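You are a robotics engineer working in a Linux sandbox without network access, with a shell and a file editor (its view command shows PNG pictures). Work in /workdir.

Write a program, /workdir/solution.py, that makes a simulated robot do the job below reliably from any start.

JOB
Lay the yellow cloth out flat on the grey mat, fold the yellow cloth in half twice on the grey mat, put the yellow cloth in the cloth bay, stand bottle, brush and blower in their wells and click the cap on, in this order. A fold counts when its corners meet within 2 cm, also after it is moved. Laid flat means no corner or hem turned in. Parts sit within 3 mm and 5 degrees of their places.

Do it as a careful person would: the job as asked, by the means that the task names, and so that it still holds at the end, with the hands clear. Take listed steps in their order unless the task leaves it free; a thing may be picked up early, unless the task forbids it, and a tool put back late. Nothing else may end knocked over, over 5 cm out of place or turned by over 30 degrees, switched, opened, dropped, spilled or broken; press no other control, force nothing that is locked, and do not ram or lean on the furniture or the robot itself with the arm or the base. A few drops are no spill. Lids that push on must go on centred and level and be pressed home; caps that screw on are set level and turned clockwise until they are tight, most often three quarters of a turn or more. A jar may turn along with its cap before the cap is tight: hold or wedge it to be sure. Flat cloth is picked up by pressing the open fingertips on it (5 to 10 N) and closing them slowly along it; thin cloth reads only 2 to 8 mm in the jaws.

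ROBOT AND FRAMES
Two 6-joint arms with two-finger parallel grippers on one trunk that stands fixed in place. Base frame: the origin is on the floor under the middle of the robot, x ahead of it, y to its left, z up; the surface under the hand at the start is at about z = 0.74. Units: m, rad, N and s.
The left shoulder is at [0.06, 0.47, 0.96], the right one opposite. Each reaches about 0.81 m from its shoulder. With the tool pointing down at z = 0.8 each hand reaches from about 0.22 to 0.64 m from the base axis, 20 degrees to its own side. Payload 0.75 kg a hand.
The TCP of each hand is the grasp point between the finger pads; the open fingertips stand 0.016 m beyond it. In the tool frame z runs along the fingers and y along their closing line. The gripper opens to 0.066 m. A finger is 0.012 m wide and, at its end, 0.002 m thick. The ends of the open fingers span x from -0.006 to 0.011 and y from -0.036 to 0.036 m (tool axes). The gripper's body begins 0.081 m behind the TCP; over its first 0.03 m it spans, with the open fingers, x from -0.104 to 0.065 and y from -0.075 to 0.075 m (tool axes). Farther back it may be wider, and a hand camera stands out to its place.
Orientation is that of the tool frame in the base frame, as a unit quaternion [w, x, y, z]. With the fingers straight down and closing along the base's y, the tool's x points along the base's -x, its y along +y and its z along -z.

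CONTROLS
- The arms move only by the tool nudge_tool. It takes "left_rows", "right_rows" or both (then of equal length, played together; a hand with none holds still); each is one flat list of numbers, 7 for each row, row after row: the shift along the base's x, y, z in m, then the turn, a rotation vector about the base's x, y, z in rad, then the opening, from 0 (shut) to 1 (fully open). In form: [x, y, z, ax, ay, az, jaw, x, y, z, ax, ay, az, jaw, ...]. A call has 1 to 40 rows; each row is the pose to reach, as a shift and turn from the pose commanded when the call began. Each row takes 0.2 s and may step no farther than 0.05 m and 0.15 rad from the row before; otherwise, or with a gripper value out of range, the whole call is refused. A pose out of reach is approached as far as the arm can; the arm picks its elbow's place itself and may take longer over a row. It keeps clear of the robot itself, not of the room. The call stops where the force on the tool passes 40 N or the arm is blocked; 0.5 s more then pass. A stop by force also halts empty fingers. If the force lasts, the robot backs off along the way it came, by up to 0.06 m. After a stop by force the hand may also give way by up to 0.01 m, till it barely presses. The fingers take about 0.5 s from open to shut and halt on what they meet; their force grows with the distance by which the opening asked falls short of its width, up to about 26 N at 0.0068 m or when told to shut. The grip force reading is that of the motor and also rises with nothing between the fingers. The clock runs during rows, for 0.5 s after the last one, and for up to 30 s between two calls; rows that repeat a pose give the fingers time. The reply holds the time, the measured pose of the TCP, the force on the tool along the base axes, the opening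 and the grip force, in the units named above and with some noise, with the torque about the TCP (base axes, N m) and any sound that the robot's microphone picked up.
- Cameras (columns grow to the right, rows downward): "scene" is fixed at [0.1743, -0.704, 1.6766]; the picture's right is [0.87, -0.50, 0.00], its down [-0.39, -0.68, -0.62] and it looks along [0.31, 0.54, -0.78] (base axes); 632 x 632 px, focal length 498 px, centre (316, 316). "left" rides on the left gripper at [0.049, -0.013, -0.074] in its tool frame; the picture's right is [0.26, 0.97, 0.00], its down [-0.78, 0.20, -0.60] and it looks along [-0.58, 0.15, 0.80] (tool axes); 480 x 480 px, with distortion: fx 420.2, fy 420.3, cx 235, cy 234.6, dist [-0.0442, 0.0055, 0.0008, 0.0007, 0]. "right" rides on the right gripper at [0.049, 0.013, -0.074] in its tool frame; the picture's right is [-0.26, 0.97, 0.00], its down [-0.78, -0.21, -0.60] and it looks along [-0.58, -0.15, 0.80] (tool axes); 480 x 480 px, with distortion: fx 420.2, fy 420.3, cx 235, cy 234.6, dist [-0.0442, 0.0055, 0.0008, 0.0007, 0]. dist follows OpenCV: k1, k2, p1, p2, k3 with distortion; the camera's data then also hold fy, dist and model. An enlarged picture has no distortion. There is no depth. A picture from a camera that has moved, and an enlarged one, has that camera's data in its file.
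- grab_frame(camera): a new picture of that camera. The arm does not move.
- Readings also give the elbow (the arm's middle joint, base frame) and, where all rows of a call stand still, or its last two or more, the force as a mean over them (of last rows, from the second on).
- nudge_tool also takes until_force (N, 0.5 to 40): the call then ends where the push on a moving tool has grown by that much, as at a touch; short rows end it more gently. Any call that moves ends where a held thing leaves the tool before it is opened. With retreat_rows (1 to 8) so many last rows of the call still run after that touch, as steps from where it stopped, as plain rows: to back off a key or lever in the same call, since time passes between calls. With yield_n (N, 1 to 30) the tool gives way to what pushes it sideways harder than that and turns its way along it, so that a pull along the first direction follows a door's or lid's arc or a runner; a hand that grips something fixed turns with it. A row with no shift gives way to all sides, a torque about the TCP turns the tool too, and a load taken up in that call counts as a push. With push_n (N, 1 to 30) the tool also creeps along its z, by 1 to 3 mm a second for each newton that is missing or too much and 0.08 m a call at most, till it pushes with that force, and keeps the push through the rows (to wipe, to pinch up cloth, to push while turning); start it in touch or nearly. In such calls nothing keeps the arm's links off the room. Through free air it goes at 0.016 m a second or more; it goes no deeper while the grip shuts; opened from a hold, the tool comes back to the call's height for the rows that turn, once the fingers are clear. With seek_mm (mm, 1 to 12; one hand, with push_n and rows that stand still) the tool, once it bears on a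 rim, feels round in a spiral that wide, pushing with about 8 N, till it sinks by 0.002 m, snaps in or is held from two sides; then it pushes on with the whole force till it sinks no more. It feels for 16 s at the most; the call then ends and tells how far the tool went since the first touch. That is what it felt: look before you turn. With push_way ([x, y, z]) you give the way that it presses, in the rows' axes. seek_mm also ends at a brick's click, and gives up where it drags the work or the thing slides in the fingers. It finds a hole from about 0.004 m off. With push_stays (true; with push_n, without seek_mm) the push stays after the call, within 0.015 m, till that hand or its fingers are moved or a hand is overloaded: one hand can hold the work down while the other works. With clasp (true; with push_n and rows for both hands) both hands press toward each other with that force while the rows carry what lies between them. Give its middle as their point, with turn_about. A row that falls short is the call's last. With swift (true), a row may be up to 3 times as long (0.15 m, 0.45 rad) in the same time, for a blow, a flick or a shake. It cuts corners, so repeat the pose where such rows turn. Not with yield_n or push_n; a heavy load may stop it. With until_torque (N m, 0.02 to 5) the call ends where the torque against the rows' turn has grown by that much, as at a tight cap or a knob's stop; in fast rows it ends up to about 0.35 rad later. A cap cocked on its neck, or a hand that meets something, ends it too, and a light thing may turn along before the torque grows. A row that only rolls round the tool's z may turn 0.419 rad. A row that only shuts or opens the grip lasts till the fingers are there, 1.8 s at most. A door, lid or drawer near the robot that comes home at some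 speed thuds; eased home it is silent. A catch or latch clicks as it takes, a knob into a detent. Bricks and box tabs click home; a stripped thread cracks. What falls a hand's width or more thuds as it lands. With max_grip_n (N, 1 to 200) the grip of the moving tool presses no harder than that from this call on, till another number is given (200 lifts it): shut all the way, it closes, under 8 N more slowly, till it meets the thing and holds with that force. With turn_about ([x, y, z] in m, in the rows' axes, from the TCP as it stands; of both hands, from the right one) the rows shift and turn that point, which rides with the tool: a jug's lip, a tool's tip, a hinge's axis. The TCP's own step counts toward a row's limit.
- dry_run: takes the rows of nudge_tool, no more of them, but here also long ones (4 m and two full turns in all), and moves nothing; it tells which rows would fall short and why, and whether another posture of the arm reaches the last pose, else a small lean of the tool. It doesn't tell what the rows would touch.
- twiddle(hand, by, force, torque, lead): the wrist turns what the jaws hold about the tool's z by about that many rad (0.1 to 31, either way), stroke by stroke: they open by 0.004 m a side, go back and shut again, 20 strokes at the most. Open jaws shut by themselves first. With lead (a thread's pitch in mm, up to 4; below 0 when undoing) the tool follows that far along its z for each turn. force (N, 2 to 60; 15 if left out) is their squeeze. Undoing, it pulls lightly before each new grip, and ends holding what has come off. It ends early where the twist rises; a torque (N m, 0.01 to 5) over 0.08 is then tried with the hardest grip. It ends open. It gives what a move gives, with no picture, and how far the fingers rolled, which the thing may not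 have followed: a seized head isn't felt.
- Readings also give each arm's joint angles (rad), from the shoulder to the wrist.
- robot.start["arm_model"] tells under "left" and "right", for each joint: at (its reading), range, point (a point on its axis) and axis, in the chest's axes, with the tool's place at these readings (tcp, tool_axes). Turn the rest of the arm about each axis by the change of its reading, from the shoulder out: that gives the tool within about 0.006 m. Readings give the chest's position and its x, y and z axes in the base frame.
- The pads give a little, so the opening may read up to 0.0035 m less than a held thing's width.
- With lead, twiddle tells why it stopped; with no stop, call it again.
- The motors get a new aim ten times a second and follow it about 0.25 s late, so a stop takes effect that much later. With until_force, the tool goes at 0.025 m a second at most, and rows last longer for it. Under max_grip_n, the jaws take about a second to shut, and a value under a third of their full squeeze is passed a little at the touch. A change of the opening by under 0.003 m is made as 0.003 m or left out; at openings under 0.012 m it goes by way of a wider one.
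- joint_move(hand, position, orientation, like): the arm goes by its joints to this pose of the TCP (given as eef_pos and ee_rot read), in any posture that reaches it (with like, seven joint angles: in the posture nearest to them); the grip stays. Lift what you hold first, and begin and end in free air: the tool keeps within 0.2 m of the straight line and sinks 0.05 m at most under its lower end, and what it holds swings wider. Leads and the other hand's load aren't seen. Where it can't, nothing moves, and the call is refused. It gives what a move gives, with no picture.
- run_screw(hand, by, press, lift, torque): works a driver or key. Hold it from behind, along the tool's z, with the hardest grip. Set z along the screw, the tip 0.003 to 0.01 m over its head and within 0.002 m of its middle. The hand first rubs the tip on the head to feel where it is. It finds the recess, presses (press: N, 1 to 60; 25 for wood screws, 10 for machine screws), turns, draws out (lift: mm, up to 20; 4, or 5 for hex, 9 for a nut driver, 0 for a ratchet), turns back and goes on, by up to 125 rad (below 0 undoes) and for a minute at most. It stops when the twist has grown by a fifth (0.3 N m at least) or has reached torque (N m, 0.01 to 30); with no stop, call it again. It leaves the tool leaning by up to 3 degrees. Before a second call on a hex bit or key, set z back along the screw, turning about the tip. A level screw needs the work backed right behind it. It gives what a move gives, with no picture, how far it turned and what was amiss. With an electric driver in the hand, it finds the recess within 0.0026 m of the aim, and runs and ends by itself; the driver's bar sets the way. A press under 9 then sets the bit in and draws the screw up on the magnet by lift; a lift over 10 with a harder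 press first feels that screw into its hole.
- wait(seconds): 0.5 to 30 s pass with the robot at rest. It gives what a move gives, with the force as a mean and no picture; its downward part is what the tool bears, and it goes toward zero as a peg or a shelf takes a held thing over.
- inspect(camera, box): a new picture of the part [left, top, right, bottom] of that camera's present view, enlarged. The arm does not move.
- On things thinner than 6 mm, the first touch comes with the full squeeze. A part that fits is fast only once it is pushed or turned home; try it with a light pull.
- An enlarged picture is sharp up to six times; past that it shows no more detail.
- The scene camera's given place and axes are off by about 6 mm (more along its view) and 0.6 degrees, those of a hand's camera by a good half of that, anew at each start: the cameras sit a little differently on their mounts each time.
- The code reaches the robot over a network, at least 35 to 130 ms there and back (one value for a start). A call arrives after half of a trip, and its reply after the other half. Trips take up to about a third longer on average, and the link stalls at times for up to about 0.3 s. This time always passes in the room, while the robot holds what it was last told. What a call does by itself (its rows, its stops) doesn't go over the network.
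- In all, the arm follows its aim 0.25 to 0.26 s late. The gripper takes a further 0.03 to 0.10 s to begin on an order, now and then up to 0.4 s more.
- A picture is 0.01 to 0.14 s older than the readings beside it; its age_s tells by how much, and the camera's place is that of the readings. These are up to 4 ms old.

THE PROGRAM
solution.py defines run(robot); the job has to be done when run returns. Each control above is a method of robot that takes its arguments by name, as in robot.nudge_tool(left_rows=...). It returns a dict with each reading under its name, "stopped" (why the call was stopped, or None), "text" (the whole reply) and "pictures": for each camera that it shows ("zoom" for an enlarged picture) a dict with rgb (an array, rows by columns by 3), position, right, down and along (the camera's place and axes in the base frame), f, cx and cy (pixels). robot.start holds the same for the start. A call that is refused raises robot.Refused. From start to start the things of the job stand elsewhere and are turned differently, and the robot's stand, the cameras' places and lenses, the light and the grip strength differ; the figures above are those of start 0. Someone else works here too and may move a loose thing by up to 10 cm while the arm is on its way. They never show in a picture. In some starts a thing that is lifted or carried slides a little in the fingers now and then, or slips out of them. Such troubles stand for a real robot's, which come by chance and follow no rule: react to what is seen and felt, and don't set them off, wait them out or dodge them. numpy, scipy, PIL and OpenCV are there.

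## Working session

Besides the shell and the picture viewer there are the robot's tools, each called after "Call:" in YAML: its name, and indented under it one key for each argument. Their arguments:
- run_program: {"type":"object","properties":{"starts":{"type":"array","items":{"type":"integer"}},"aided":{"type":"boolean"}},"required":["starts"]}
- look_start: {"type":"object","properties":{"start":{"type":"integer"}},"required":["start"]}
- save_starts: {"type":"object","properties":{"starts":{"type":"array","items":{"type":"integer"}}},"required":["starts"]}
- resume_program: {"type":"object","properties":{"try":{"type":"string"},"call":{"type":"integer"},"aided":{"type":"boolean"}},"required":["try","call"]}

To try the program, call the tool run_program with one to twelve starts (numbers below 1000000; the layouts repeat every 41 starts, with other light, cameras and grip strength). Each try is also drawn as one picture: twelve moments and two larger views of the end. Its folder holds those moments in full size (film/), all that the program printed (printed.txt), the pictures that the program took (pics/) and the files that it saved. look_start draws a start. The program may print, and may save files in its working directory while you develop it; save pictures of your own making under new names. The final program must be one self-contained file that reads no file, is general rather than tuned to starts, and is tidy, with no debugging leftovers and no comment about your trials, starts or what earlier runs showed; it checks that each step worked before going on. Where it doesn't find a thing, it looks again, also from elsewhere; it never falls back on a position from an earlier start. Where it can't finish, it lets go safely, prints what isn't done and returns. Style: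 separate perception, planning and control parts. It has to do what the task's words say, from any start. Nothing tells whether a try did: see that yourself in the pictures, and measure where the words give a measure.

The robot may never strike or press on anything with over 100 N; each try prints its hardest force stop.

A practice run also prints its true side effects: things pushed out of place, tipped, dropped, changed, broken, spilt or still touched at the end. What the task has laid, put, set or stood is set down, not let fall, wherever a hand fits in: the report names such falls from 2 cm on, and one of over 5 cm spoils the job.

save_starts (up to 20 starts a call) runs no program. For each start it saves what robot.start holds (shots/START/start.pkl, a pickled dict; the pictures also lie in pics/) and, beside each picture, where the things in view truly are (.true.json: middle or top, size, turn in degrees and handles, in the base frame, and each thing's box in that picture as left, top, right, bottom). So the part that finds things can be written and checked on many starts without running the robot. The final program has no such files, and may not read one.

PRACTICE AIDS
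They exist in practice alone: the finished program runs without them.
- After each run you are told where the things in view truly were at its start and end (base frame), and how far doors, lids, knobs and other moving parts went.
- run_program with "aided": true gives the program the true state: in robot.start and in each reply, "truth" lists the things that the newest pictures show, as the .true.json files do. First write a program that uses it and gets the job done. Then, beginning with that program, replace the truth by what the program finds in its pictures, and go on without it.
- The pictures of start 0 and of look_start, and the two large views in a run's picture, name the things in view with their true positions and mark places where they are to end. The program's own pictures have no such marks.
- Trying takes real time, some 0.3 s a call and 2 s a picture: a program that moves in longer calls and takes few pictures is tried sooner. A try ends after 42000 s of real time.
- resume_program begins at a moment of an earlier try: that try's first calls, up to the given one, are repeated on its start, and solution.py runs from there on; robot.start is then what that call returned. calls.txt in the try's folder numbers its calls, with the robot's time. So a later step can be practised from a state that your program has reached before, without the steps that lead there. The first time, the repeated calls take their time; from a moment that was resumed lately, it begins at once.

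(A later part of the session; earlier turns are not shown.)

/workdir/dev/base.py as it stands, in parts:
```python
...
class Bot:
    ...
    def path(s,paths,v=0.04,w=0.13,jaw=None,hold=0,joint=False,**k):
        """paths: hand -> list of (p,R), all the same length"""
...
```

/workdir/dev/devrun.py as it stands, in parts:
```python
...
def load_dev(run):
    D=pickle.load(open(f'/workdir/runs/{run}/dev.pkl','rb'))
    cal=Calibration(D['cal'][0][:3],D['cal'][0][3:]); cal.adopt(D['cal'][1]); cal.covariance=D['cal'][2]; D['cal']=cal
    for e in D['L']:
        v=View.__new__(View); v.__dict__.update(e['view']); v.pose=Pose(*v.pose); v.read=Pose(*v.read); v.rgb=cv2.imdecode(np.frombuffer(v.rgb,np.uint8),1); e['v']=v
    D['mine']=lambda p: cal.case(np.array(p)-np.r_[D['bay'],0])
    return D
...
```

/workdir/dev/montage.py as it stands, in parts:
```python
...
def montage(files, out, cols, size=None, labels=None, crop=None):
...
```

```bash
cd /workdir; sed -n 324p src/n_cloth.py; cat dev/runner.py; for k in 0 1 2 3 7 9 16 27 29 33; do echo == $k; grep -E "^\[[0-9 ]+\] (down|right out|pinned|left out|out |F2|f2 |F1|clamped:|late)" runs/052_start$k/log.txt | head -10 | cut -c1-235 | sed 's/, /,/g'; done
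```

```text
                    self.spread_once(outline, square)
import sys; sys.path.insert(0,'/workdir/dev')
from devrun import *
def run(robot):
    seed=seed_of(); name=None
    for f in sorted(glob.glob(f'/workdir/queue/{seed}_*.py')):
        try: os.rename(f,f+'.taken'); name=f; break
        except OSError: pass
    code=open(name+'.taken').read() if name else open('/workdir/queue/all.py').read()
    open('job.py','w').write(code); print(name,time.strftime('%X'))
    d=Log(robot); rig=Rig(robot); G=dict(globals(),d=d,rig=rig,robot=robot,seed=seed,rng=np.random.default_rng(seed))
    try: exec(compile(open('/workdir/dev/jobs.py').read(),'jobs.py','exec'),G); exec(compile(code,'job.py','exec'),G)
    except Exception as e:
        d.P('ERR',[(f.filename.split("/")[-1],f.lineno) for f in traceback.extract_tb(sys.exc_info()[2])[1:] if 'devrun' not in f.filename],repr(e))
    finally: d.save()
== 0
[229 335] F1 far/near [0,2,7] [0,9,10] sheet [321,164,314,143] 8 excess 12 229
[250 361] clamped: near-seen [[5,-11,1],[-1,-9,18]] moved [[7,3,0],[1,-4,7]] near-tip [[-19,7,-7],[-25,9,10]] 0.0026
[261 380] late far [[0,-1,5],[0,1,12]] near [[-42,-23,93],[-39,-8,96]] near-tip [[8,-11,19],[11,4,22]] [0.0026,0.002]
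[267 385] down far [[-1,-2,3],[1,2,5]] near [[0,-13,27],[-6,3,26]] near-tip [[20,-1,13],[14,15,12]] [0.0026,0.002]
[270 388] right out far [[-1,-2,2],[1,2,4]] near [[3,-12,26],[-4,4,25]] near-tip [[22,0,12],[14,16,11]] [0.0026,0.0162]
[272 391] pinned far [[-1,-2,2],[1,2,4]] near [[1,-14,28],[-4,4,26]] near-tip [[20,-1,14],[14,17,12]] [0.0026,0.0]
[275 394] left out far [[0,-2,1],[0,2,3]] near [[7,0,13],[0,15,4]] near-tip [[43,-5,-5],[36,10,-14]] [0.0165,0.0]
[278 397] out far [[0,-2,1],[0,2,3]] near [[6,1,13],[1,16,4]] near-tip [[56,-23,-49],[52,-8,-58]] [0.0165,0.0]
[278 397] f2 {'first': [-1,2,0],'second': [0,0,0],'back': 0,'tail': [-24,18],'apart': 98,'goal': [5,3,0],'pin': True}
[283 411] F2 max 18 near-far [4,8,6] sheet [171,178,158,153] 13 excess 25 283
== 1
[228 340] F1 far/near [-2,-2,0] [1,4,2] sheet [319,165,320,142] 9 excess 13 228
[249 368] clamped: near-seen [[9,-4,13],[3,0,19]] moved [[10,1,12],[3,1,16]] near-tip [[-16,13,6],[-22,17,12]] 0.003
[261 388] late far [[1,1,10],[-1,-1,10]] near [[-39,-5,98],[-38,5,100]] near-tip [[10,4,21],[11,14,23]] [0.003,0.0021]
[267 393] down far [[1,2,11],[-1,-2,12]] near [[-11,6,29],[-13,15,30]] near-tip [[14,13,14],[12,22,15]] [0.003,0.0021]
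[270 397] right out far [[1,2,11],[-1,-2,12]] near [[-11,6,28],[-13,15,29]] near-tip [[15,13,13],[13,22,14]] [0.003,0.0168]
[271 397] pinned far [[1,2,11],[-1,-2,12]] near [[-11,6,28],[-13,15,29]] near-tip [[15,13,13],[13,22,14]] [0.003,0.0168]
[274 400] left out far [[1,2,6],[-1,-2,6]] near [[-7,4,27],[-13,16,28]] near-tip [[23,17,11],[17,28,12]] [0.0168,0.0168]
[277 403] out far [[1,2,1],[-1,-2,3]] near [[-4,10,15],[-3,23,1]] near-tip [[38,1,-46],[39,14,-60]] [0.0168,0.0168]
[277 403] f2 {'first': [0,3,0],'second': [0,0,0],'back': 12,'tail': [-24,17],'apart': 98,'goal': [1,0,0],'pin': False}
[282 417] F2 max 25 near-far [0,17,6] sheet [170,177,161,156] 20 excess 28 282
== 2
[404 564] F1 far/near [1,-2,2] [6,2,2] sheet [328,160,315,151] 10 excess 16 404
[425 597] clamped: near-seen [[7,-6,16],[9,0,21]] moved [[8,-3,14],[4,1,17]] near-tip [[-16,15,8],[-14,21,13]] 0.0023
[437 617] late far [[0,1,5],[0,-1,7]] near [[-53,1,97],[-60,11,96]] near-tip [[1,3,22],[-6,13,21]] [0.0023,0.0023]
[443 622] down far [[0,1,4],[0,-1,5]] near [[-11,1,35],[-23,10,34]] near-tip [[9,7,21],[-3,17,20]] [0.0023,0.0023]
[446 625] right out far [[0,1,3],[0,-1,4]] near [[-10,0,35],[-23,9,34]] near-tip [[10,8,20],[-3,17,19]] [0.0023,0.0168]
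[447 625] pinned far [[0,1,3],[0,-1,4]] near [[-10,0,35],[-23,9,34]] near-tip [[10,8,20],[-3,17,19]] [0.0023,0.0168]
[450 628] left out far [[0,1,1],[0,-1,2]] near [[-7,4,34],[-24,5,33]] near-tip [[13,19,18],[-4,20,17]] [0.016,0.0168]
[453 631] out far [[-1,1,1],[1,-1,2]] near [[3,22,8],[-10,26,7]] near-tip [[38,17,-52],[25,21,-53]] [0.016,0.0168]
[453 631] f2 {'first': [-1,-2,0],'second': [0,0,0],'back': 24,'tail': [-23,20],'apart': 104,'goal': [5,2,0],'pin': False}
[458 646] F2 max 30 near-far [3,24,6] sheet [162,178,163,158] 26 excess 36 458
== 3
[195 295] F1 far/near [2,-5,-2] [4,9,0] sheet [319,153,317,155] 7 excess 10 195
[215 321] clamped: near-seen [[3,-11,15],[6,-3,24]] moved [[6,-1,14],[5,-2,23]] near-tip [[-18,13,7],[-15,21,16]] 0.0028
[228 343] late far [[-1,2,10],[1,-2,8]] near [[-46,-7,101],[-53,9,100]] near-tip [[5,3,22],[-2,19,21]] [0.0025,0.0022]
[233 347] down far [[-1,3,8],[1,-3,6]] near [[-2,-1,31],[-15,12,32]] near-tip [[15,10,17],[2,23,18]] [0.0025,0.0022]
[236 351] right out far [[-1,3,7],[1,-3,6]] near [[-2,-1,30],[-15,12,31]] near-tip [[15,11,16],[2,23,17]] [0.0025,0.0162]
[237 351] pinned far [[-1,3,7],[1,-3,6]] near [[-2,-1,30],[-15,12,31]] near-tip [[15,11,16],[2,23,17]] [0.0025,0.0162]
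[240 354] left out far [[-1,2,2],[1,-2,3]] near [[0,4,25],[-8,13,24]] near-tip [[21,14,10],[13,22,9]] [0.0162,0.0162]
[243 357] out far [[-2,3,2],[2,-3,2]] near [[0,11,17],[-5,19,4]] near-tip [[33,-1,-45],[28,7,-58]] [0.0162,0.0162]
[243 357] f2 {'first': [-1,0,0],'second': [0,0,0],'back': 36,'tail': [-21,24],'apart': 99,'goal': [3,2,0],'pin': False}
[248 372] F2 max 23 near-far [0,15,8] sheet [159,175,172,156] 13 excess 22 248
== 7
[268 355] F1 far/near [-1,-5,0] [19,-11,19] sheet [320,156,312,156] 8 excess 11 268
[288 380] clamped: near-seen [[12,-12,15],[31,-18,16]] moved [[12,-7,13],[12,-2,-5]] near-tip [[-14,12,6],[5,6,7]] 0.0029
[299 398] late far [[1,2,6],[-1,-2,7]] near [[-63,-10,92],[-75,-3,73]] near-tip [[3,2,17],[-9,9,-2]] [0.0029,0.0]
[305 402] down far [[1,2,6],[-1,-2,7]] near [[-28,-2,27],[-49,-4,14]] near-tip [[8,9,12],[-13,7,-1]] [0.0032,0.0]
[308 406] right out far [[1,2,6],[-1,-2,7]] near [[-28,-3,27],[-49,-5,15]] near-tip [[9,8,13],[-12,6,1]] [0.0032,0.0166]
[310 409] pinned far [[1,2,6],[-1,-2,7]] near [[-28,-3,27],[-49,-5,15]] near-tip [[9,9,12],[-12,7,0]] [0.0032,0.0]
[313 412] left out far [[1,2,6],[-1,-2,7]] near [[-18,-11,25],[-38,-4,5]] near-tip [[31,-6,9],[11,1,-11]] [0.0162,0.0]
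[316 414] out far [[1,2,6],[-1,-2,7]] near [[-18,-11,24],[-38,-3,6]] near-tip [[45,-27,-39],[25,-19,-57]] [0.0162,0.0]
[316 414] f2 {'first': [-3,1,0],'second': [0,0,0],'back': 0,'tail': [-26,24],'apart': 124,'goal': [6,0,0],'pin': True}
[321 428] F2 max 38 near-far [-26,-11,9] sheet [161,165,153,155] 12 excess 17 321
== 9
[247 354] F1 far/near [2,1,2] [3,4,6] sheet [319,162,323,149] 6 excess 11 247
[268 381] clamped: near-seen [[6,-7,14],[7,-3,21]] moved [[8,1,12],[7,1,13]] near-tip [[-16,13,6],[-14,17,13]] 0.0023
[279 400] late far [[-1,0,5],[1,0,7]] near [[-44,-8,97],[-47,4,95]] near-tip [[6,3,20],[3,15,18]] [0.0023,0.0021]
[285 404] down far [[-2,1,3],[2,-1,5]] near [[-8,-1,29],[-18,8,29]] near-tip [[15,11,15],[6,19,15]] [0.0023,0.0021]
[288 408] right out far [[-2,1,4],[2,-1,5]] near [[-8,-1,29],[-19,8,29]] near-tip [[15,10,15],[5,19,15]] [0.0023,0.0166]
[289 408] pinned far [[-2,1,4],[2,-1,5]] near [[-8,-1,29],[-19,8,29]] near-tip [[15,10,15],[5,19,15]] [0.0023,0.0166]
[292 411] left out far [[-2,0,3],[2,0,4]] near [[-6,7,20],[-9,16,9]] near-tip [[30,-3,-2],[27,6,-13]] [0.0168,0.0166]
[295 414] out far [[-2,1,2],[2,-1,4]] near [[-4,10,8],[-7,16,3]] near-tip [[41,-22,-61],[38,-16,-66]] [0.0168,0.0166]
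[295 414] f2 {'first': [0,4,0],'second': [0,0,0],'back': 0,'tail': [-22,20],'apart': 104,'goal': [2,-1,0],'pin': False}
[300 429] F2 max 19 near-far [-5,13,3] sheet [153,165,168,156] 10 excess 14 300
== 16
[395 572] F1 far/near [-2,0,10] [1,4,4] sheet [316,161,323,149] 10 excess 14 395
[415 598] clamped: near-seen [[9,-15,9],[8,-11,16]] moved [[10,2,2],[8,2,5]] near-tip [[-13,5,2],[-15,9,9]] 0.0029
[427 618] late far [[1,1,5],[-1,-1,17]] near [[-41,-12,88],[-45,-5,91]] near-tip [[9,-2,13],[5,5,16]] [0.0025,0.0021]
[433 623] down far [[1,1,2],[-1,-1,13]] near [[-3,-9,22],[-9,-2,25]] near-tip [[13,5,9],[7,11,12]] [0.0025,0.002]
[436 626] right out far [[1,1,1],[-1,-1,11]] near [[-4,-9,21],[-9,-2,24]] near-tip [[13,4,8],[8,11,11]] [0.0025,0.0161]
[438 629] pinned far [[2,1,1],[-2,-1,12]] near [[-4,-9,21],[-9,-2,24]] near-tip [[13,5,8],[7,11,11]] [0.0025,0.0]
[441 632] left out far [[1,0,2],[-1,0,10]] near [[7,-8,21],[-9,3,21]] near-tip [[44,-12,3],[27,-2,3]] [0.016,0.0]
[444 635] out far [[1,0,1],[-1,0,10]] near [[9,-3,17],[-5,8,13]] near-tip [[59,-28,-46],[45,-18,-50]] [0.016,0.0]
[444 635] f2 {'first': [1,11,0],'second': [0,0,0],'back': 12,'tail': [-23,19],'apart': 112,'goal': [0,-1,0],'pin': True}
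[449 649] F2 max 18 near-far [2,3,9] sheet [160,166,168,156] 10 excess 14 449
== 27
[319 497] F1 far/near [-4,10,5] [-1,7,7] sheet [315,168,322,138] 12 excess 17 319
[339 524] clamped: near-seen [[1,-14,1],[1,-5,6]] moved [[4,0,0],[5,2,-2]] near-tip [[-23,7,-8],[-23,16,-3]] 0.002
[350 544] late far [[1,-5,1],[-1,5,5]] near [[-53,-32,95],[-41,-24,99]] near-tip [[-5,-12,19],[7,-3,23]] [0.002,0.002]
[356 549] down far [[1,-5,1],[-1,5,4]] near [[4,-25,20],[-1,-13,26]] near-tip [[26,-6,6],[21,5,12]] [0.0024,0.002]
[359 553] right out far [[1,-5,1],[-1,5,4]] near [[5,-25,19],[-1,-15,28]] near-tip [[26,-5,5],[20,5,14]] [0.0024,0.0164]
[360 553] pinned far [[1,-5,1],[-1,5,4]] near [[5,-25,19],[-1,-15,28]] near-tip [[26,-5,5],[20,5,14]] [0.0024,0.0164]
[363 556] left out far [[3,-5,1],[-3,5,5]] near [[11,-17,16],[6,3,21]] near-tip [[33,-3,-1],[28,17,4]] [0.0164,0.0164]
[366 559] out far [[2,-5,1],[-2,5,3]] near [[10,-15,15],[6,8,11]] near-tip [[40,-24,-48],[35,-1,-52]] [0.0164,0.0164]
[366 559] f2 {'first': [2,8,0],'second': [0,0,0],'back': 0,'tail': [-24,21],'apart': 100,'goal': [1,-4,0],'pin': False}
[371 573] F2 max 27 near-far [7,-4,11] sheet [155,150,173,155] 27 excess 38 371
== 29
[286 386] F1 far/near [2,1,2] [6,7,2] sheet [321,167,317,143] 12 excess 16 286
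[306 412] clamped: near-seen [[2,-5,3],[3,-2,19]] moved [[6,2,1],[1,-2,15]] near-tip [[-21,14,-6],[-20,17,10]] 0.0023
[318 432] late far [[-1,-1,5],[1,1,7]] near [[-57,-13,96],[-49,4,99]] near-tip [[-4,-6,20],[4,11,23]] [0.0023,0.002]
[323 435] down far [[-1,0,3],[1,0,5]] near [[-9,-4,32],[-18,11,31]] near-tip [[16,3,18],[7,18,17]] [0.0023,0.002]
[326 439] right out far [[-1,0,3],[1,0,5]] near [[-9,-4,32],[-19,11,30]] near-tip [[17,2,19],[6,17,17]] [0.0023,0.0162]
[328 441] pinned far [[0,0,3],[0,0,5]] near [[-8,-5,32],[-19,10,30]] near-tip [[17,2,19],[6,17,17]] [0.0023,0.0]
[331 444] left out far [[0,0,2],[0,0,4]] near [[-5,6,25],[-9,22,13]] near-tip [[38,-2,7],[34,14,-5]] [0.0162,0.0]
[334 447] out far [[-1,0,2],[1,0,4]] near [[-3,10,21],[-7,23,2]] near-tip [[53,-20,-41],[49,-7,-60]] [0.0162,0.0]
[334 447] f2 {'first': [0,1,0],'second': [0,0,0],'back': 12,'tail': [-23,19],'apart': 101,'goal': [2,2,0],'pin': True}
[339 461] F2 max 24 near-far [-6,16,9] sheet [162,189,167,153] 13 excess 36 339
== 33
[221 293] F1 far/near [2,-2,1] [1,3,9] sheet [320,154,320,155] 5 excess 8 221
[241 317] clamped: near-seen [[8,-3,8],[5,-8,25]] moved [[11,6,6],[7,-2,14]] near-tip [[-19,18,-1],[-22,13,16]] 0.0025
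[252 336] late far [[-1,1,8],[1,-1,9]] near [[-62,-14,95],[-50,-1,100]] near-tip [[-8,-2,20],[4,12,25]] [0.0025,0.002]
[257 340] down far [[-1,1,7],[1,-1,8]] near [[-9,-11,33],[-18,3,31]] near-tip [[17,4,20],[8,19,18]] [0.0025,0.002]
[260 343] right out far [[0,2,7],[0,-2,8]] near [[-9,-10,33],[-17,3,30]] near-tip [[17,6,20],[9,19,17]] [0.0025,0.016]
[261 343] pinned far [[0,2,7],[0,-2,8]] near [[-9,-10,32],[-17,3,30]] near-tip [[17,6,19],[9,19,17]] [0.0025,0.016]
[264 346] left out far [[-1,2,6],[1,-2,7]] near [[-2,-6,29],[-10,4,25]] near-tip [[24,15,14],[16,25,10]] [0.0168,0.016]
[267 349] out far [[-1,1,2],[1,-1,3]] near [[-2,6,9],[-5,9,1]] near-tip [[38,8,-52],[35,11,-60]] [0.0168,0.016]
[267 349] f2 {'first': [0,5,0],'second': [0,0,0],'back': 0,'tail': [-27,21],'apart': 107,'goal': [0,-1,0],'pin': False}
[272 363] F2 max 12 near-far [-1,8,3] sheet [161,161,159,156] 7 excess 10 272
```

```bash
cd /workdir; for k in 9 16 33 7 0; do echo == $k; grep -n -A9 "clamped square" runs/052_start$k/log.txt | cut -c1-260 | sed 's/, /,/g' | grep -v "case (" | head -9; done; for r in runs/04[4-9]_start*/printed.txt; do echo $(echo $r | cut -c6-8) $(head -1 $r | awk '{print $2}'); done | sort -u | awk '!s[$1]++' | tr '\n' ' '
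```

```text
== 9
95:[318 448] clamped square 0.003 moved [[-1,0,0],[-1,0,0],[-3,4,0],[-1,0,-1]]
96-[319 454] carried {'r': (1,136,[428,-477,762],0.003)} ([[511,-370,755],[508,-368,754],[503,-354,759],[506,-355,754]],0.24)
97-[321 457] released ([[512,-370,755],[509,-368,754],[503,-355,759],[506,-355,753]],0.27)
99-[327 463] outline area 0.26 ([[512,-370,755],[509,-368,754],[503,-355,759],[506,-355,753]],0.27) [((0.94),1,215),((0.33),0,152),((0.24),0,137),((0.67),3,2),((0.87),2,150)]
100-[327 463]    sheet [159,167,160,157] ragged 8 blunt [3,11,6,3]
101-[327 463] BAY max 18 [80,59,755] outline [-77,-101] [89,65] excess 14 327
102-[329 465] examined bottle [-107,-202] err [-0.4,-1.3,0.3] tilt 0 seen 0.0
104-[336 475] picked bottle pitch 0.0 opening 0.0304 14.9 held [3,0,49]
== 16
152:[467 668] clamped square 0.0043 moved [[0,-2,0],[1,-2,-2],[0,0,-1],[1,-2,-3]]
153-[468 675] carried {'r': (2,136,[416,-575,764],0.0042)} ([[499,-458,764],[478,-448,753],[482,-457,756],[503,-455,754]],0.25)
154-[470 678] released ([[499,-458,765],[478,-448,753],[482,-457,756],[502,-455,754]],0.27)
156-[476 684] outline area 0.27 ([[499,-458,765],[478,-448,753],[482,-457,756],[502,-455,754]],0.27) [((0.87),2,208),((0.23),0,148),((0.97),3,4),((0.97),1,141)]
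157-[476 684]    sheet [160,165,167,158] ragged 7 blunt [3,7,8,2]
158-[476 684] BAY max 26 [72,69,757] outline [-82,-95] [88,74] excess 12 476
159-[478 686] examined bottle [-113,-172] err [0.1,0.2,0.3] tilt 0 seen 0.2
161-[487 698] picked bottle pitch 0.0 opening 0.0303 15.6 held [4,0,50]
== 33
89:[291 382] clamped square 0.0078 moved [[3,-5,0],[3,-5,0],[3,-6,0],[3,-5,0]]
90-[292 389] carried {'r': (2,138,[473,-526,764],0.0078)} ([[515,-362,801],[500,-350,801],[547,-411,783],[549,-406,775]],0.27)
91-[294 392] released ([[519,-374,796],[504,-377,803],[546,-410,782],[549,-405,774]],0.27)
93-[302 399] outline area 0.27 ([[519,-374,796],[504,-377,803],[546,-410,782],[549,-405,774]],0.27) [((0.23),2,185),((1.0),2,146),((0.45),1,118)]
94-[302 399]    sheet [117,178,182,187] ragged 16 blunt [4,1,24,20]
95-[302 399] BAY max 60 [55,79,789] outline [-88,-87] [88,97] excess 38 302
96-[304 402] examined bottle [-110,-180] err [-0.0,-0.7,0.4] tilt 0 seen 0.2
98-[312 412] picked bottle pitch 0.0 opening 0.0302 13.9 held [5,0,50]
== 7
102:[339 447] clamped square 0.0032 moved [[1,2,0],[0,1,0],[1,2,-1],[1,1,0]]
103-[340 453] carried {'r': (3,122,[473,-424,764],0.0032)} ([[554,-307,759],[553,-299,758],[540,-316,775],[520,-311,759]],0.23)
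104-[342 455] released ([[555,-307,759],[553,-299,758],[540,-316,775],[520,-311,759]],0.25)
106-[348 461] outline area 0.25 ([[555,-307,759],[553,-299,758],[540,-316,775],[520,-311,759]],0.25) [((0.8),3,186),((0.78),2,137),((0.94),1,2),((0.99),3,122)]
107-[348 461]    sheet [160,153,155,155] ragged 7 blunt [9,3,3,2]
108-[348 461] BAY max 35 [69,60,763] outline [-80,-89] [83,73] excess 10 348
109-[350 464] examined bottle [-160,-199] err [0.1,-0.3,0.4] tilt 0 seen 0.1
111-[358 474] picked bottle pitch 0.0 opening 0.03 14.5 held [5,-1,49]
== 0
044 14:32:12 045 14:55:21 046 15:34:28 047 16:57:33 048 18:59:15 049 20:15:24 
```

```bash
cd /workdir; python - <<'E'
import sys; sys.path.insert(0,'dev')
from devrun import *
for r in ['052_start9','052_start16','052_start33','052_start7']:
    D=load_dev(r); print(r,[(e['n'],e['v'].camera[0],e['v'].rgb.shape[0]) for e in D['L'] if e['stage']=='st'][:12])
E
cat dev/seq.py
```

```text
052_start9 [(305, 'r', 480), (316, 'r', 480), (318, 'r', 480), (323, 'r', 480), (325, 'r', 480), (327, 'r', 480)]
052_start16 [(454, 'r', 480), (465, 'r', 480), (467, 'r', 480), (472, 'r', 480), (474, 'r', 480), (476, 'r', 480)]
052_start33 [(277, 'r', 480), (289, 'r', 480), (291, 'r', 480), (296, 'r', 480), (298, 'r', 480), (300, 'r', 480), (302, 'r', 480)]
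052_start7 [(326, 'r', 480), (337, 'r', 480), (339, 'r', 480), (344, 'r', 480), (346, 'r', 480), (348, 'r', 480)]
"""python seq.py out RUN from to cols size"""
import sys; sys.path.insert(0,'/workdir/dev')
from devrun import *
T=[]
for a in sys.argv[4:]:
    run,lo,hi=a.split(':')[:3]; cams=(a.split(':')+['lrs'])[3]; D=load_dev(run.replace('_','_start'))
    T+=[(e['v'].rgb,f"{run} {e['clock']:.0f} {e['v'].camera}") for e in D['L'] if float(lo)<=e['clock']<=float(hi) and e['v'].camera[0] in cams]
montage([t[0] for t in T],sys.argv[1],int(sys.argv[2]),int(sys.argv[3]),[t[1] for t in T]); print(len(T))
```

```bash
cd /workdir/dev; python - <<'E'
import sys; sys.path.insert(0,'/workdir/dev')
from devrun import *
T=[];N=[]
for r in ['052_start9','052_start16','052_start33','052_start7']:
    D=load_dev(r); L=[e for e in D['L'] if e['stage']=='st']; L=L[:3]+L[-1:]
    pre=[e for e in D['L'] if e['stage']=='f2' and e['v'].camera=='scene'][-1]
    for e in [pre]+L: T.append(e['v'].rgb); N.append(r[9:]+' %d'%e['n'])
montage(T,'/tmp/a.png',5,380,N)
E
```

```text
(no output)
```

View /tmp/a.png

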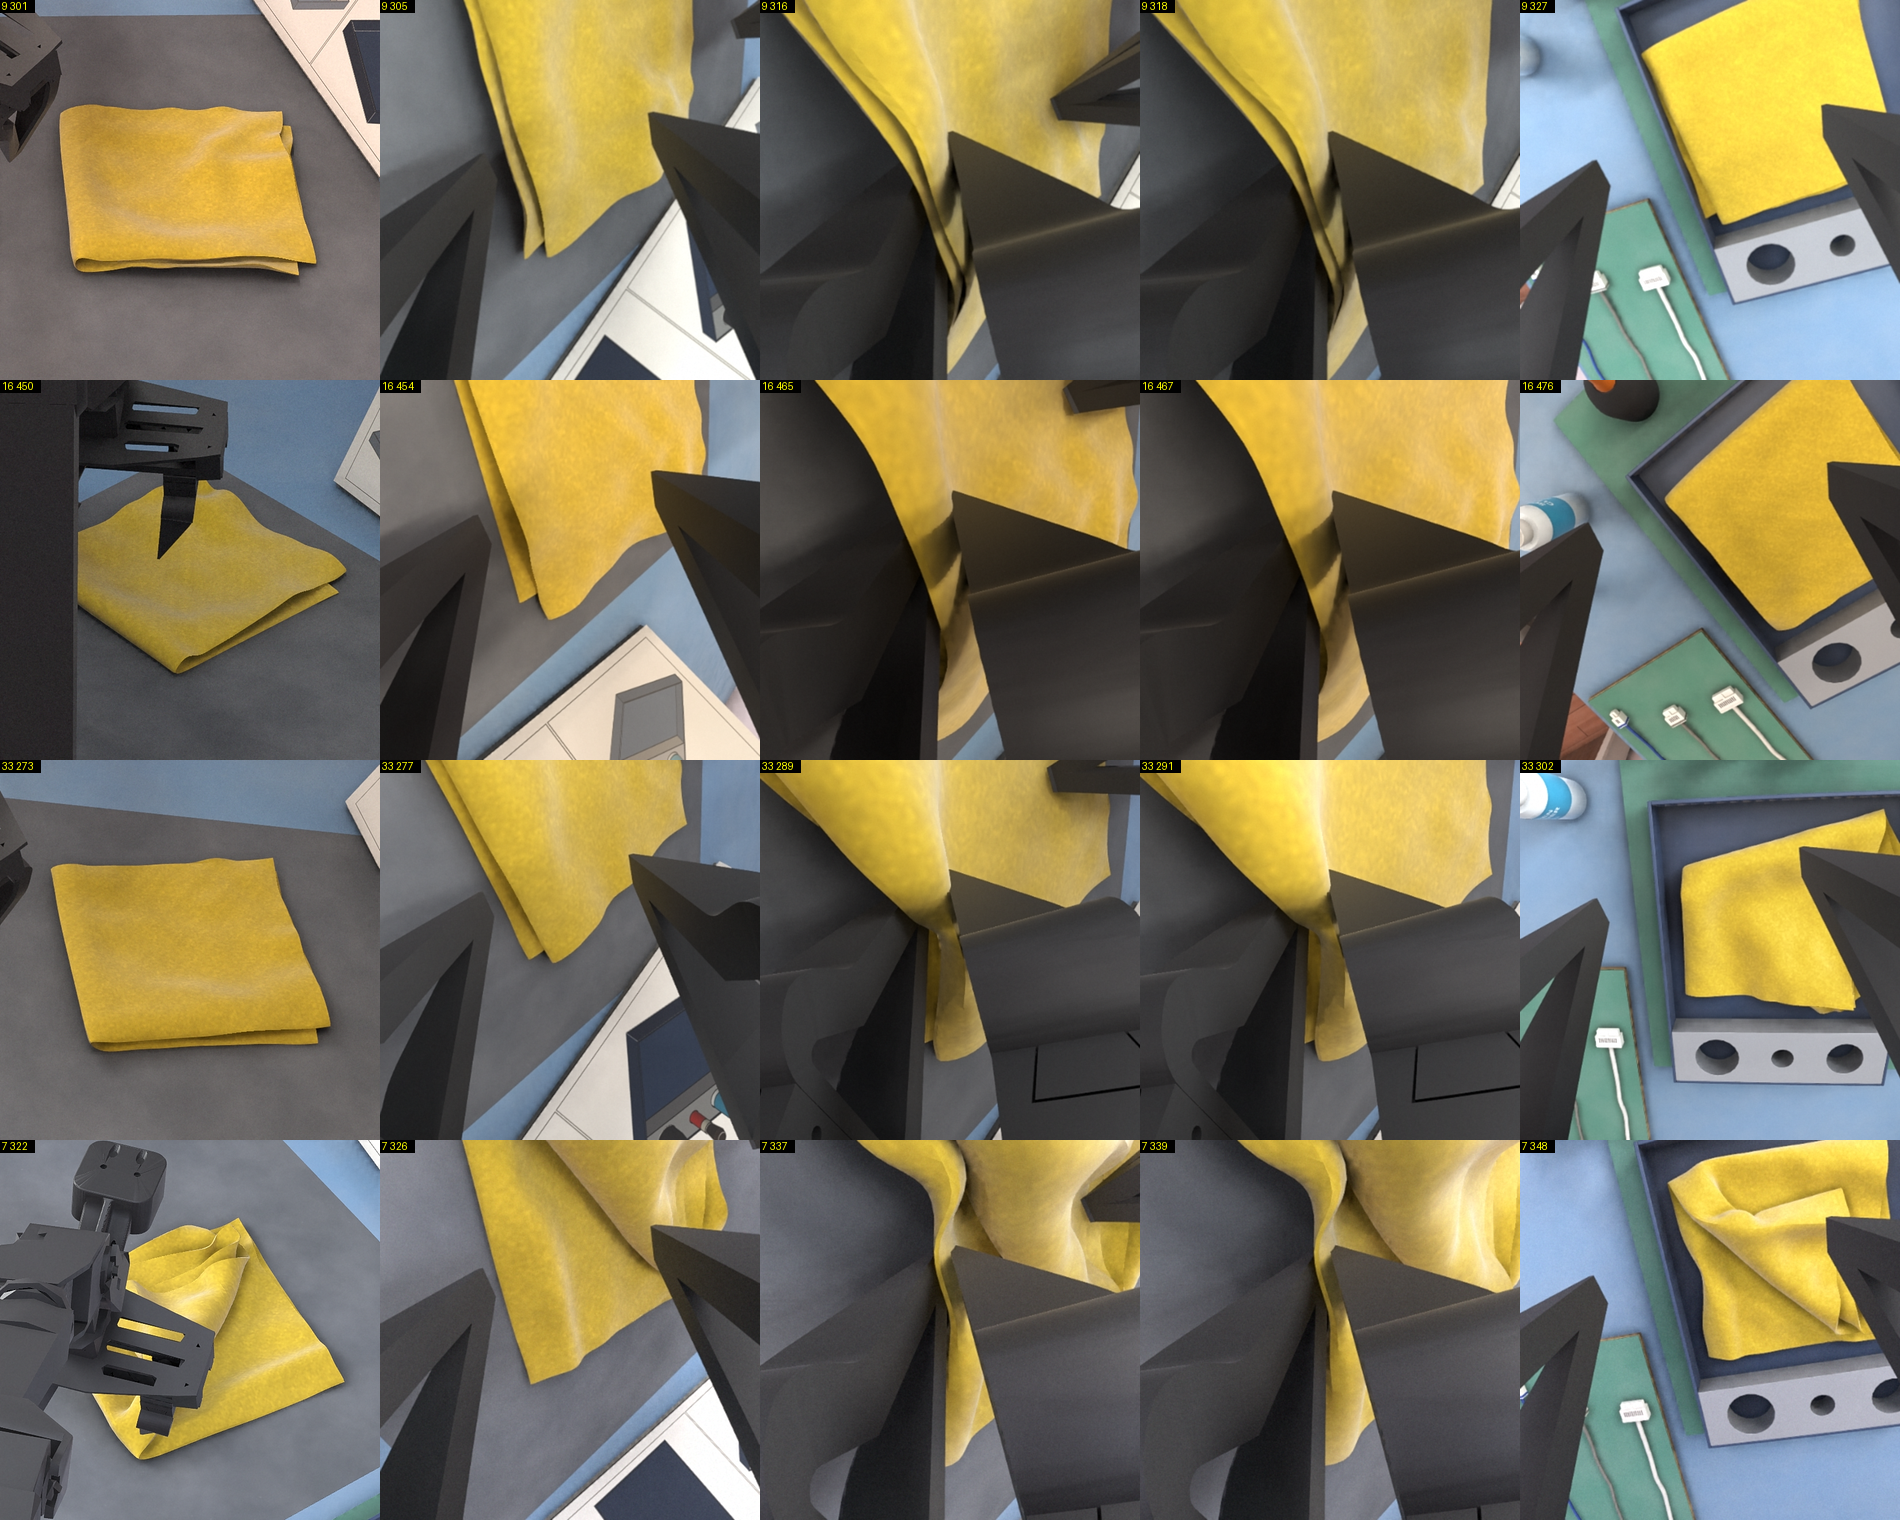

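```bash
cd /workdir; for a in 9:305:318 16:454:467 33:277:291; do IFS=: read k lo hi <<<$a; echo == $k; awk -v lo=$lo -v hi=$hi '$1>=lo&&$1<=hi' runs/052_start$k/trace.txt | sed -E "s/\('l'.*\) \('r'/('r'/; s/, /,/g" | cut -c1-150; grep "scooped right" runs/052_start$k/log.txt | cut -c1-80; done; python dev/story.py 052_7:330:460 | cut -c1-300; grep -n "pinch" runs/052_start7/log.txt | tail -3 | cut -c1-250
```

```text
== 9
306 434.6 {'left_rows': 5} ('r',[506,-164,809],[-7,-2,4],0.0478) 
307 435.6 {'left_rows': 2} ('r',[506,-164,809],[-7,-3,4],0.0478) 
308 436.5 {'left_rows': 2} ('r',[506,-164,809],[-6,-2,4],0.0478) 
309 437.7 {'left_rows': 3,'push_n': 5.0,'push_way': [0,0,-1]} ('r',[506,-164,809],[-5,-3,5],0.0478) 
310 438.9 {'right_rows': 3} ('r',[508,-156,788],[-11,-5,5],0.0478) 
311 440.1 {'right_rows': 3} ('r',[508,-156,775],[-13,-8,9],0.0476) 
312 440.9 {'right_rows': 1} ('r',[509,-152,776],[-8,-4,1],0.0478) 
313 442.5 {'right_rows': 5} ('r',[511,-133,775],[-14,-10,10],0.0478) 
314 443.9 {'right_rows': 4} ('r',[502,-110,775],[-12,-7,4],0.0478) 
315 445.7 {'right_rows': 6} ('r',[504,-121,767],[0,4,5],0.003) 
317 447.8 {'left_rows': 7} ('r',[504,-122,766],[0,1,5],0.003) 
[315 446] scooped right [498, -111, 751] 0.003 ([[586, -5, 744], [584, -3, 742],
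== 16
455 654.5 {'left_rows': 4} ('r',[533,-193,811],[-1,0,5],0.0478) 
456 655.5 {'left_rows': 2} ('r',[533,-193,810],[-1,1,4],0.0478) 
457 656.4 {'left_rows': 2} ('r',[533,-193,810],[0,0,4],0.0478) 
458 657.6 {'left_rows': 3,'push_n': 5.0,'push_way': [0,0,-1]} ('r',[533,-193,810],[-2,-1,4],0.0478) 
459 659.0 {'right_rows': 4} ('r',[532,-182,784],[-12,-4,6],0.0478) 
460 660.1 {'right_rows': 3} ('r',[535,-182,772],[-15,-7,11],0.0475) 
461 661.0 {'right_rows': 1} ('r',[535,-182,772],[12,1,-2],0.0475) 
462 662.6 {'right_rows': 5} ('r',[537,-158,772],[-11,-7,6],0.0478) 
463 664.0 {'right_rows': 4} ('r',[531,-136,774],[-12,-5,5],0.0478) 
464 665.8 {'right_rows': 6} ('r',[534,-150,762],[3,2,3],0.0043) 
466 667.8 {'left_rows': 7} ('r',[533,-150,762],[2,2,4],0.0043) 
[464 666] scooped right [516, -134, 749] 0.0043 ([[600, -21, 756], [591, -20, 74
== 33
278 368.3 {'left_rows': 4} ('r',[555,-144,803],[-8,-2,3],0.0476) 
279 369.3 {'left_rows': 2} ('r',[555,-144,803],[-6,-2,3],0.0476) 
280 370.2 {'left_rows': 2} ('r',[555,-144,803],[-7,-3,4],0.0476) 
281 371.0 {'left_rows': 1} ('r',[555,-144,803],[-6,-2,3],0.0476) 
282 372.1 {'left_rows': 3,'push_n': 5.0,'push_way': [0,0,-1]} ('r',[555,-144,803],[-7,-3,3],0.0476) 
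283 373.6 {'right_rows': 4} ('r',[551,-136,778],[-14,-6,5],0.0476) 
284 374.7 {'right_rows': 3} ('r',[552,-135,766],[-13,-7,8],0.0473) 
285 375.5 {'right_rows': 1} ('r',[552,-133,768],[-6,-2,-2],0.0476) 
286 377.1 {'right_rows': 5} ('r',[543,-108,767],[-14,-7,6],0.0473) 
287 378.2 {'right_rows': 3} ('r',[538,-95,768],[-10,-4,3],0.0476) 
288 380.0 {'right_rows': 6} ('r',[540,-109,755],[-1,0,4],0.0078) 
290 382.0 {'left_rows': 7} ('r',[540,-110,754],[-2,0,4],0.0078) 
[288 380] scooped right [541, -102, 748] 0.0078 ([[586, 25, 743], [584, 28, 742]
== 052_7:330:460
pinch l3@127/2.3 r0@142/2.3
 355: A0.51 F1 far/near [-1,-5,0] [19,-11,19] sheet [320,156,312,156] 8 excess 11 268 !!STOP stopped in row 2 (right hand): the force on the tool pa pinch l3@11/2.9 r3@131/26.7
 428: A0.26 F2 max 38 near-far [-26,-11,9] sheet [161,165,153,155] 12 excess 17 321
76:[255 332] pinched {'l': (3, 127, [508, 121, 742], 0.0023), 'r': (0, 142, [512, -164, 742], 0.0023)} ([[653, -178, 744], [369, -186, 741], [363, 131, 744], [634, 122, 759]], 0.91)
86:[288 380] pinch edge ([[598, -8, 747], [599, -2, 747], [296, -14, 755], [315, -20, 756]], 0.5)
88:[295 390] pinched {'l': (3, 11, [309, -26, 749], 0.0029), 'r': (3, 131, [308, -150, 743], 0.0267)} ([[598, -8, 747], [599, -2, 747], [296, -14, 756], [315, -20, 756]], 0.5)
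```

```bash
cd /workdir; awk '$1>=289&&$1<=297' runs/052_start7/trace.txt | sed -E "s/\('l'.*\) \('r'/('r'/; s/, /,/g" | cut -c1-250; for k in 9 16 33; do n=$(grep "pinch edge" runs/052_start$k/log.txt | head -1 | sed -E 's/\[([0-9]+) .*/\1/'); echo == $k; awk -v n=$n '$1>n+2&&$1<=n+8' runs/052_start$k/trace.txt | sed -E "s/\('l'.*\) \('r'/('r'/; s/, /,/g" | cut -c1-150; done; grep -h "STOP " runs/05[12]_start*/log.txt | cut -c1-200; cat src/b_kin.py | sed -n 60,180p
```

```text
289 384.7 {'right_rows': 18} ('r',[316,-166,813],[2,1,5],0.0659) 
291 386.2 {'right_rows': 4} ('r',[316,-155,777],[-4,-4,4],0.0359) 
292 387.2 {'right_rows': 2} ('r',[315,-155,773],[-4,-6,5],0.0359) 
293 388.2 {'right_rows': 2} ('r',[315,-157,762],[-6,-5,5],0.0359) 
294 389.3 {'right_rows': 3,'push_n': 7.0,'push_way': [0,0,-1]} ('r',[316,-156,761],[-10,-12,21],0.0367) 
295 390.2 {'right_rows': 9} ('r',[316,-160,760],[-2,-4,5],0.0267) stopped in row 2 (right hand): the force on the tool passed its limit at 40 N (the readings are from after the stop); the commanded pose is now the measured one
296 392.8 {'left_rows': 10,'right_rows': 10} ('r',[324,-162,769],[2,1,4],0.0) 
297 397.8 {'left_rows': 21,'right_rows': 21} ('r',[556,-173,837],[-15,-4,3],0.0) 
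== 9
271 386.9 {'right_rows': 4} ('r',[292,-141,777],[-4,-7,4],0.0359) 
272 387.9 {'right_rows': 2} ('r',[291,-140,770],[-5,-7,5],0.0359) 
273 388.7 {'right_rows': 1} ('r',[291,-140,761],[1,2,4],0.0359) 
274 389.9 {'right_rows': 3,'push_n': 7.0,'push_way': [0,0,-1]} ('r',[291,-140,760],[-2,-4,22],0.0363) 
275 392.3 {'right_rows': 9} ('r',[291,-123,757],[5,7,0],0.0021) 
276 394.5 {'left_rows': 8,'right_rows': 8} ('r',[296,-126,771],[2,2,3],0.0021) 
== 16
418 604.4 {'right_rows': 5} ('r',[316,-135,777],[-6,-7,4],0.036) 
419 605.3 {'right_rows': 2} ('r',[316,-133,775],[-5,-7,4],0.036) 
420 606.3 {'right_rows': 2} ('r',[316,-134,763],[2,2,5],0.036) 
421 607.5 {'right_rows': 3,'push_n': 7.0,'push_way': [0,0,-1]} ('r',[316,-134,763],[-3,-5,14],0.0363) 
422 609.9 {'right_rows': 9} ('r',[320,-127,760],[6,7,1],0.002) 
423 612.2 {'left_rows': 8,'right_rows': 8} ('r',[317,-145,760],[2,3,4],0.002) 
== 33
244 323.4 {'right_rows': 4} ('r',[315,-143,772],[-4,-6,4],0.0356) 
245 324.4 {'right_rows': 2} ('r',[315,-142,768],[2,2,4],0.0356) 
246 325.3 {'right_rows': 2} ('r',[315,-143,758],[2,1,5],0.0356) 
247 326.5 {'right_rows': 3,'push_n': 7.0,'push_way': [0,0,-1]} ('r',[315,-142,758],[-1,-4,19],0.0361) 
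248 328.9 {'right_rows': 9} ('r',[312,-127,754],[6,7,0],0.0022) 
249 330.8 {'left_rows': 7,'right_rows': 7} ('r',[311,-131,764],[2,3,3],0.002) 
[230 401] STOP stopped in row 6 (left hand): the force on the tool passed its limit at 40 N (the readings are from after the stop); the commanded pose is now the measured one
[88 157] STOP stopped in row 1 (right hand): the held thing left the tool; the commanded pose is now the measured one
[101 180] STOP stopped in row 2 (left hand): the held thing left the tool; the commanded pose is now the measured one
[137 255] STOP stopped in row 4 (right hand): the held thing left the tool; the commanded pose is now the measured one
[173 346] STOP stopped in row 22 (left hand): the held thing left the tool; the commanded pose is now the measured one
[82 154] STOP stopped in row 3 (right hand): the held thing left the tool; the commanded pose is now the measured one
[192 330] STOP stopped in row 4 (right hand): the force on the tool passed its limit at 40 N (the readings are from after the stop); the commanded pose is now the measured one
[102 190] STOP stopped in row 21 (right hand): the held thing left the tool; the commanded pose is now the measured one
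[217 439] STOP stopped in row 16 (left hand): the held thing left the tool; the commanded pose is now the measured one
[227 388] STOP stopped in row 2 (right hand): the force on the tool passed its limit at 40 N (the readings are from after the stop); the commanded pose is now the measured one
[99 172] STOP stopped in row 2 (right hand): the force on the tool passed its limit at 40 N (the readings are from after the stop); the commanded pose is now the measured one
[84 166] STOP stopped in row 3 (right hand): the held thing left the tool; the commanded pose is now the measured one
[329 513] STOP stopped in row 19 (right hand): the held thing left the tool; the commanded pose is now the measured one
[488 848] STOP stopped in row 3 (left hand): the held thing left the tool; the commanded pose is now the measured one
[116 198] STOP stopped in row 3 (right hand): the held thing left the tool; the commanded pose is now the measured one
[287 417] STOP stopped in row 3 (right hand): the held thing left the tool; the commanded pose is now the measured one
[172 323] STOP stopped in row 4 (right hand): the force on the tool passed its limit at 40 N (the readings are from after the stop); the commanded pose is now the measured one
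[220 405] STOP stopped in row 2 (right hand): the held thing left the tool; the commanded pose is now the measured one
[246 461] STOP stopped in row 2 (right hand): the held thing left the tool; the commanded pose is now the measured one
[402 786] STOP stopped in row 1 (right hand): the held thing left the tool; the commanded pose is now the measured one
[244 474] STOP stopped in row 1 (left hand): the held thing left the tool; the commanded pose is now the measured one
[266 515] STOP stopped in row 3 (left hand): the held thing left the tool; the commanded pose is now the measured one
[384 588] STOP stopped in row 1 (right hand): the held thing left the tool; the commanded pose is now the measured one
[425 679] STOP stopped in row 1 (right hand): the held thing left the tool; the commanded pose is now the measured one
[65 121] STOP stopped in row 6 (left hand): the force on the tool passed its limit at 40 N (the readings are from after the stop); the commanded pose is now the measured one
[65 113] STOP stopped in row 3 (right hand): the held thing left the tool; the commanded pose is now the measured one
[295 390] STOP stopped in row 2 (right hand): the force on the tool passed its limit at 40 N (the readings are from after the stop); the commanded pose is now the measured one
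def rot_log(r):
    return Rotation.from_matrix(r).as_rotvec()


class Pose:
    """A place p and a turn r (columns: the frame's axes)."""

    def __init__(self, p, r):
        self.p, self.r = np.asarray(p, float), np.asarray(r, float)

    def __matmul__(self, other):
        return Pose(self.p + self.r @ other.p, self.r @ other.r)

    def __call__(self, points):
        return np.asarray(points) @ self.r.T + self.p

    def inv(self):
        return Pose(-self.p @ self.r, self.r.T)

    def shifted(self, by):
        return Pose(self.p + by, self.r)

    def towards(self, other, t):
        return Pose(self.p + t * (other.p - self.p), rot_exp(t * rot_log(other.r @ self.r.T)) @ self.r)

    def gap(self, other):
        """Distance and angle to another pose."""
        cosine = (np.trace(other.r @ self.r.T) - 1) / 2
        return norm(other.p - self.p), np.arccos(np.clip(cosine, -1, 1))


def camera_mount(hand):
    side = SIDE[hand]
    axes = np.array([[-0.256 * side, 0.9667, 0.0], [-0.7756, -0.2055 * side, -0.5968],
                     [-0.577, -0.1527 * side, 0.8024]]).T
    return Pose([0.0487, 0.0129 * side, -0.0737], Rotation.from_matrix(axes).as_matrix())


CAMERA_MOUNT = {hand: camera_mount(hand) for hand in HANDS}


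def tool_turn(facing, tilt=0.0, roll=0.0):
    """Fingers down and closing across the bearing `facing`, then tilted that way and rolled."""
    return rot_z(facing) @ rot_y(np.pi - tilt) @ rot_z(-roll)


def arm_frames(hand, q):
    """Joint axes, a point on each axis, and the tool's pose for the six joint angles q."""
    shoulder = SHOULDER[hand]
    waist = rot_z(q[0])
    upper = waist @ rot_y(q[1])
    elbow = shoulder + upper @ UPPER_ARM
    fore = upper @ rot_y(q[2])
    wrist = elbow + FOREARM * fore[:, 2]
    rolled = fore @ rot_z(q[3])
    tool = rolled @ rot_y(q[4]) @ rot_z(q[5])
    axes = np.array([UP, waist[:, 1], waist[:, 1], fore[:, 2], rolled[:, 1], tool[:, 2]])
    points = np.array([shoulder, shoulder, elbow, wrist, wrist, wrist])
    return axes, points, Pose(wrist + WRIST_TO_TCP * tool[:, 2], tool)


def forward(hand, q):
    return arm_frames(hand, q)[2]


def inverse(hand, pose, like=None):
    """The elbow-up joint angles for a tool pose, or None: those nearest to `like`, else those with the wrist bent down."""
    wrist = pose.p - WRIST_TO_TCP * pose.r[:, 2] - SHOULDER[hand]
    upper, crank = norm(UPPER_ARM), np.arctan2(UPPER_ARM[0], UPPER_ARM[2])
    cosine = (wrist @ wrist - upper ** 2 - FOREARM ** 2) / (2 * upper * FOREARM)
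    if abs(cosine) > 1:
        return None
    bend = np.arccos(cosine)
    lean = np.arctan2(np.hypot(*wrist[:2]), wrist[2]) - np.arctan2(FOREARM * np.sin(bend), upper + FOREARM * cosine)
    arm = [bearing(wrist), lean - crank, bend + crank]
    m = (rot_z(arm[0]) @ rot_y(lean + bend)).T @ pose.r
    options = [np.array(arm + [np.arctan2(s * m[1, 2], s * m[0, 2]), s * np.arccos(np.clip(m[2, 2], -1, 1)),
                               np.arctan2(s * m[2, 1], -s * m[2, 0])]) for s in (1, -1)]
    return options[0] if like is None else min(options, key=lambda q: np.abs(q - like).sum())


def within_limits(q):
    return q is not None and bool(np.all(q >= JOINT_LOW) and np.all(q <= JOINT_HIGH))


def servo_lead(hand, q):
    """How far each joint's aim must lead it: the sag under gravity, and the friction's half width."""
    axes, points, tool = arm_frames(hand, q)
    shoulder, elbow, wrist = points[0], points[2], points[3]
    masses = [(0.79, shoulder + 0.68 * (elbow - shoulder), 1), (0.73, elbow + 0.62 * (wrist - elbow), 2),
              (0.82, wrist + 0.096 * tool.r[:, 2], 4)]
    load = np.zeros(6)
    for mass, centre, last in masses:
        levers = (centre - points)[:last + 1]
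        load[:last + 1] += 9.81 * mass * (axes[:last + 1, 1] * levers[:, 0] - axes[:last + 1, 0] * levers[:, 1])
    sag = -1e-3 * np.array([0, 3.1, 1.5, 10.0, 5.0, 0]) * load
    friction = 1e-3 * (np.array([2.5, 7.0, 7.0, 4.5, 5.0, 4.5]) + np.array([0, 1.6, 0, 0, 0, 0]) * np.abs(load))
    return sag, friction


class ArmModel:
    """One arm with the errors of its readings: base shift and turn, joint zeros, camera shift and turn."""
    PRIOR = np.array([0.005] * 3 + [0.008] * 3 + [0.04, 0.015, 0.015, 0.08, 0.03, 0.05] + [0.0035] * 3 + [0.004] * 3)

    def __init__(self, hand, errors):
        self.hand = hand
        turn = rot_exp(errors[3:6])
        self.base = Pose(SHOULDER[hand] + errors[:3] - turn @ SHOULDER[hand], turn)
        self.zeros = errors[6:12]
        self.mount = Pose(CAMERA_MOUNT[hand].p + errors[12:15], CAMERA_MOUNT[hand].r @ rot_exp(errors[15:18]))

    def tool(self, q):
        return self.base @ forward(self.hand, q + self.zeros)

    def true_tool(self, q, read):
        return self.tool(q) @ forward(self.hand, q).inv() @ read

    def joints(self, pose, like=None):
        """The joint readings at which the tool truly has this pose, or None if it is out of reach."""
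        q = inverse(self.hand, self.base.inv() @ pose, like)
        return q - self.zeros if q is not None and within_limits(q - self.zeros) else None
```

```bash
cd /workdir; grep -h "far end moved" runs/052_start{0,1,2,3,9,16,27,29,33}/log.txt | cut -c1-100; cd dev; python - <<'E'
import sys,re; sys.path.insert(0,'/workdir/dev')
from devrun import *
T=[];N=[]
for r in ['052_start1','052_start2','052_start16','052_start27']:
    D=load_dev(r); L=[e for e in D['L'] if e['stage']=='f2']
    print([(e['n'],e['v'].camera[0]) for e in L[:14]])
    for i in (0,3,4,5,6,7,9): 
        e=L[i]; T.append(e['v'].rgb); N.append(r[9:]+' %d %s'%(e['n'],e['v'].camera))
montage(T,'/tmp/a.png',7,280,N)
E
```

```text
[261 380] far end moved [-1, -1, 0] seen -7
[579 844] far end moved [-10, 1, 0] seen -12
[261 388] far end moved [-3, -4, 0] seen -8
[437 617] far end moved [1, -11, 0] seen -4
[228 343] far end moved [3, -7, 0] seen 0
[279 400] far end moved [4, -5, 0] seen -8
[427 618] far end moved [2, -6, 0] seen -2
[350 544] far end moved [-5, 3, 0] seen -11
[318 432] far end moved [-1, -7, 0] seen -8
[252 336] far end moved [1, -2, 0] seen -6
[(231, 'r'), (244, 'l'), (248, 'r'), (249, 'l'), (251, 'r'), (260, 'l'), (261, 'r'), (265, 'l'), (266, 'r'), (267, 's'), (270, 'r'), (271, 'l'), (274, 'l'), (277, 'l')]
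[(407, 'r'), (420, 'l'), (424, 'r'), (425, 'l'), (427, 'r'), (436, 'l'), (437, 'r'), (441, 'l'), (442, 'r'), (443, 's'), (446, 'r'), (447, 'l'), (450, 'l'), (453, 'l')]
[(398, 'r'), (410, 'l'), (414, 'r'), (415, 'l'), (417, 'r'), (426, 'l'), (427, 'r'), (431, 'l'), (432, 'r'), (433, 's'), (436, 'r'), (438, 'l'), (441, 'l'), (444, 'l')]
[(322, 'r'), (334, 'l'), (338, 'r'), (339, 'l'), (341, 'r'), (349, 'l'), (350, 'r'), (354, 'l'), (355, 'r'), (356, 's'), (359, 'r'), (360, 'l'), (363, 'l'), (366, 'l')]
```

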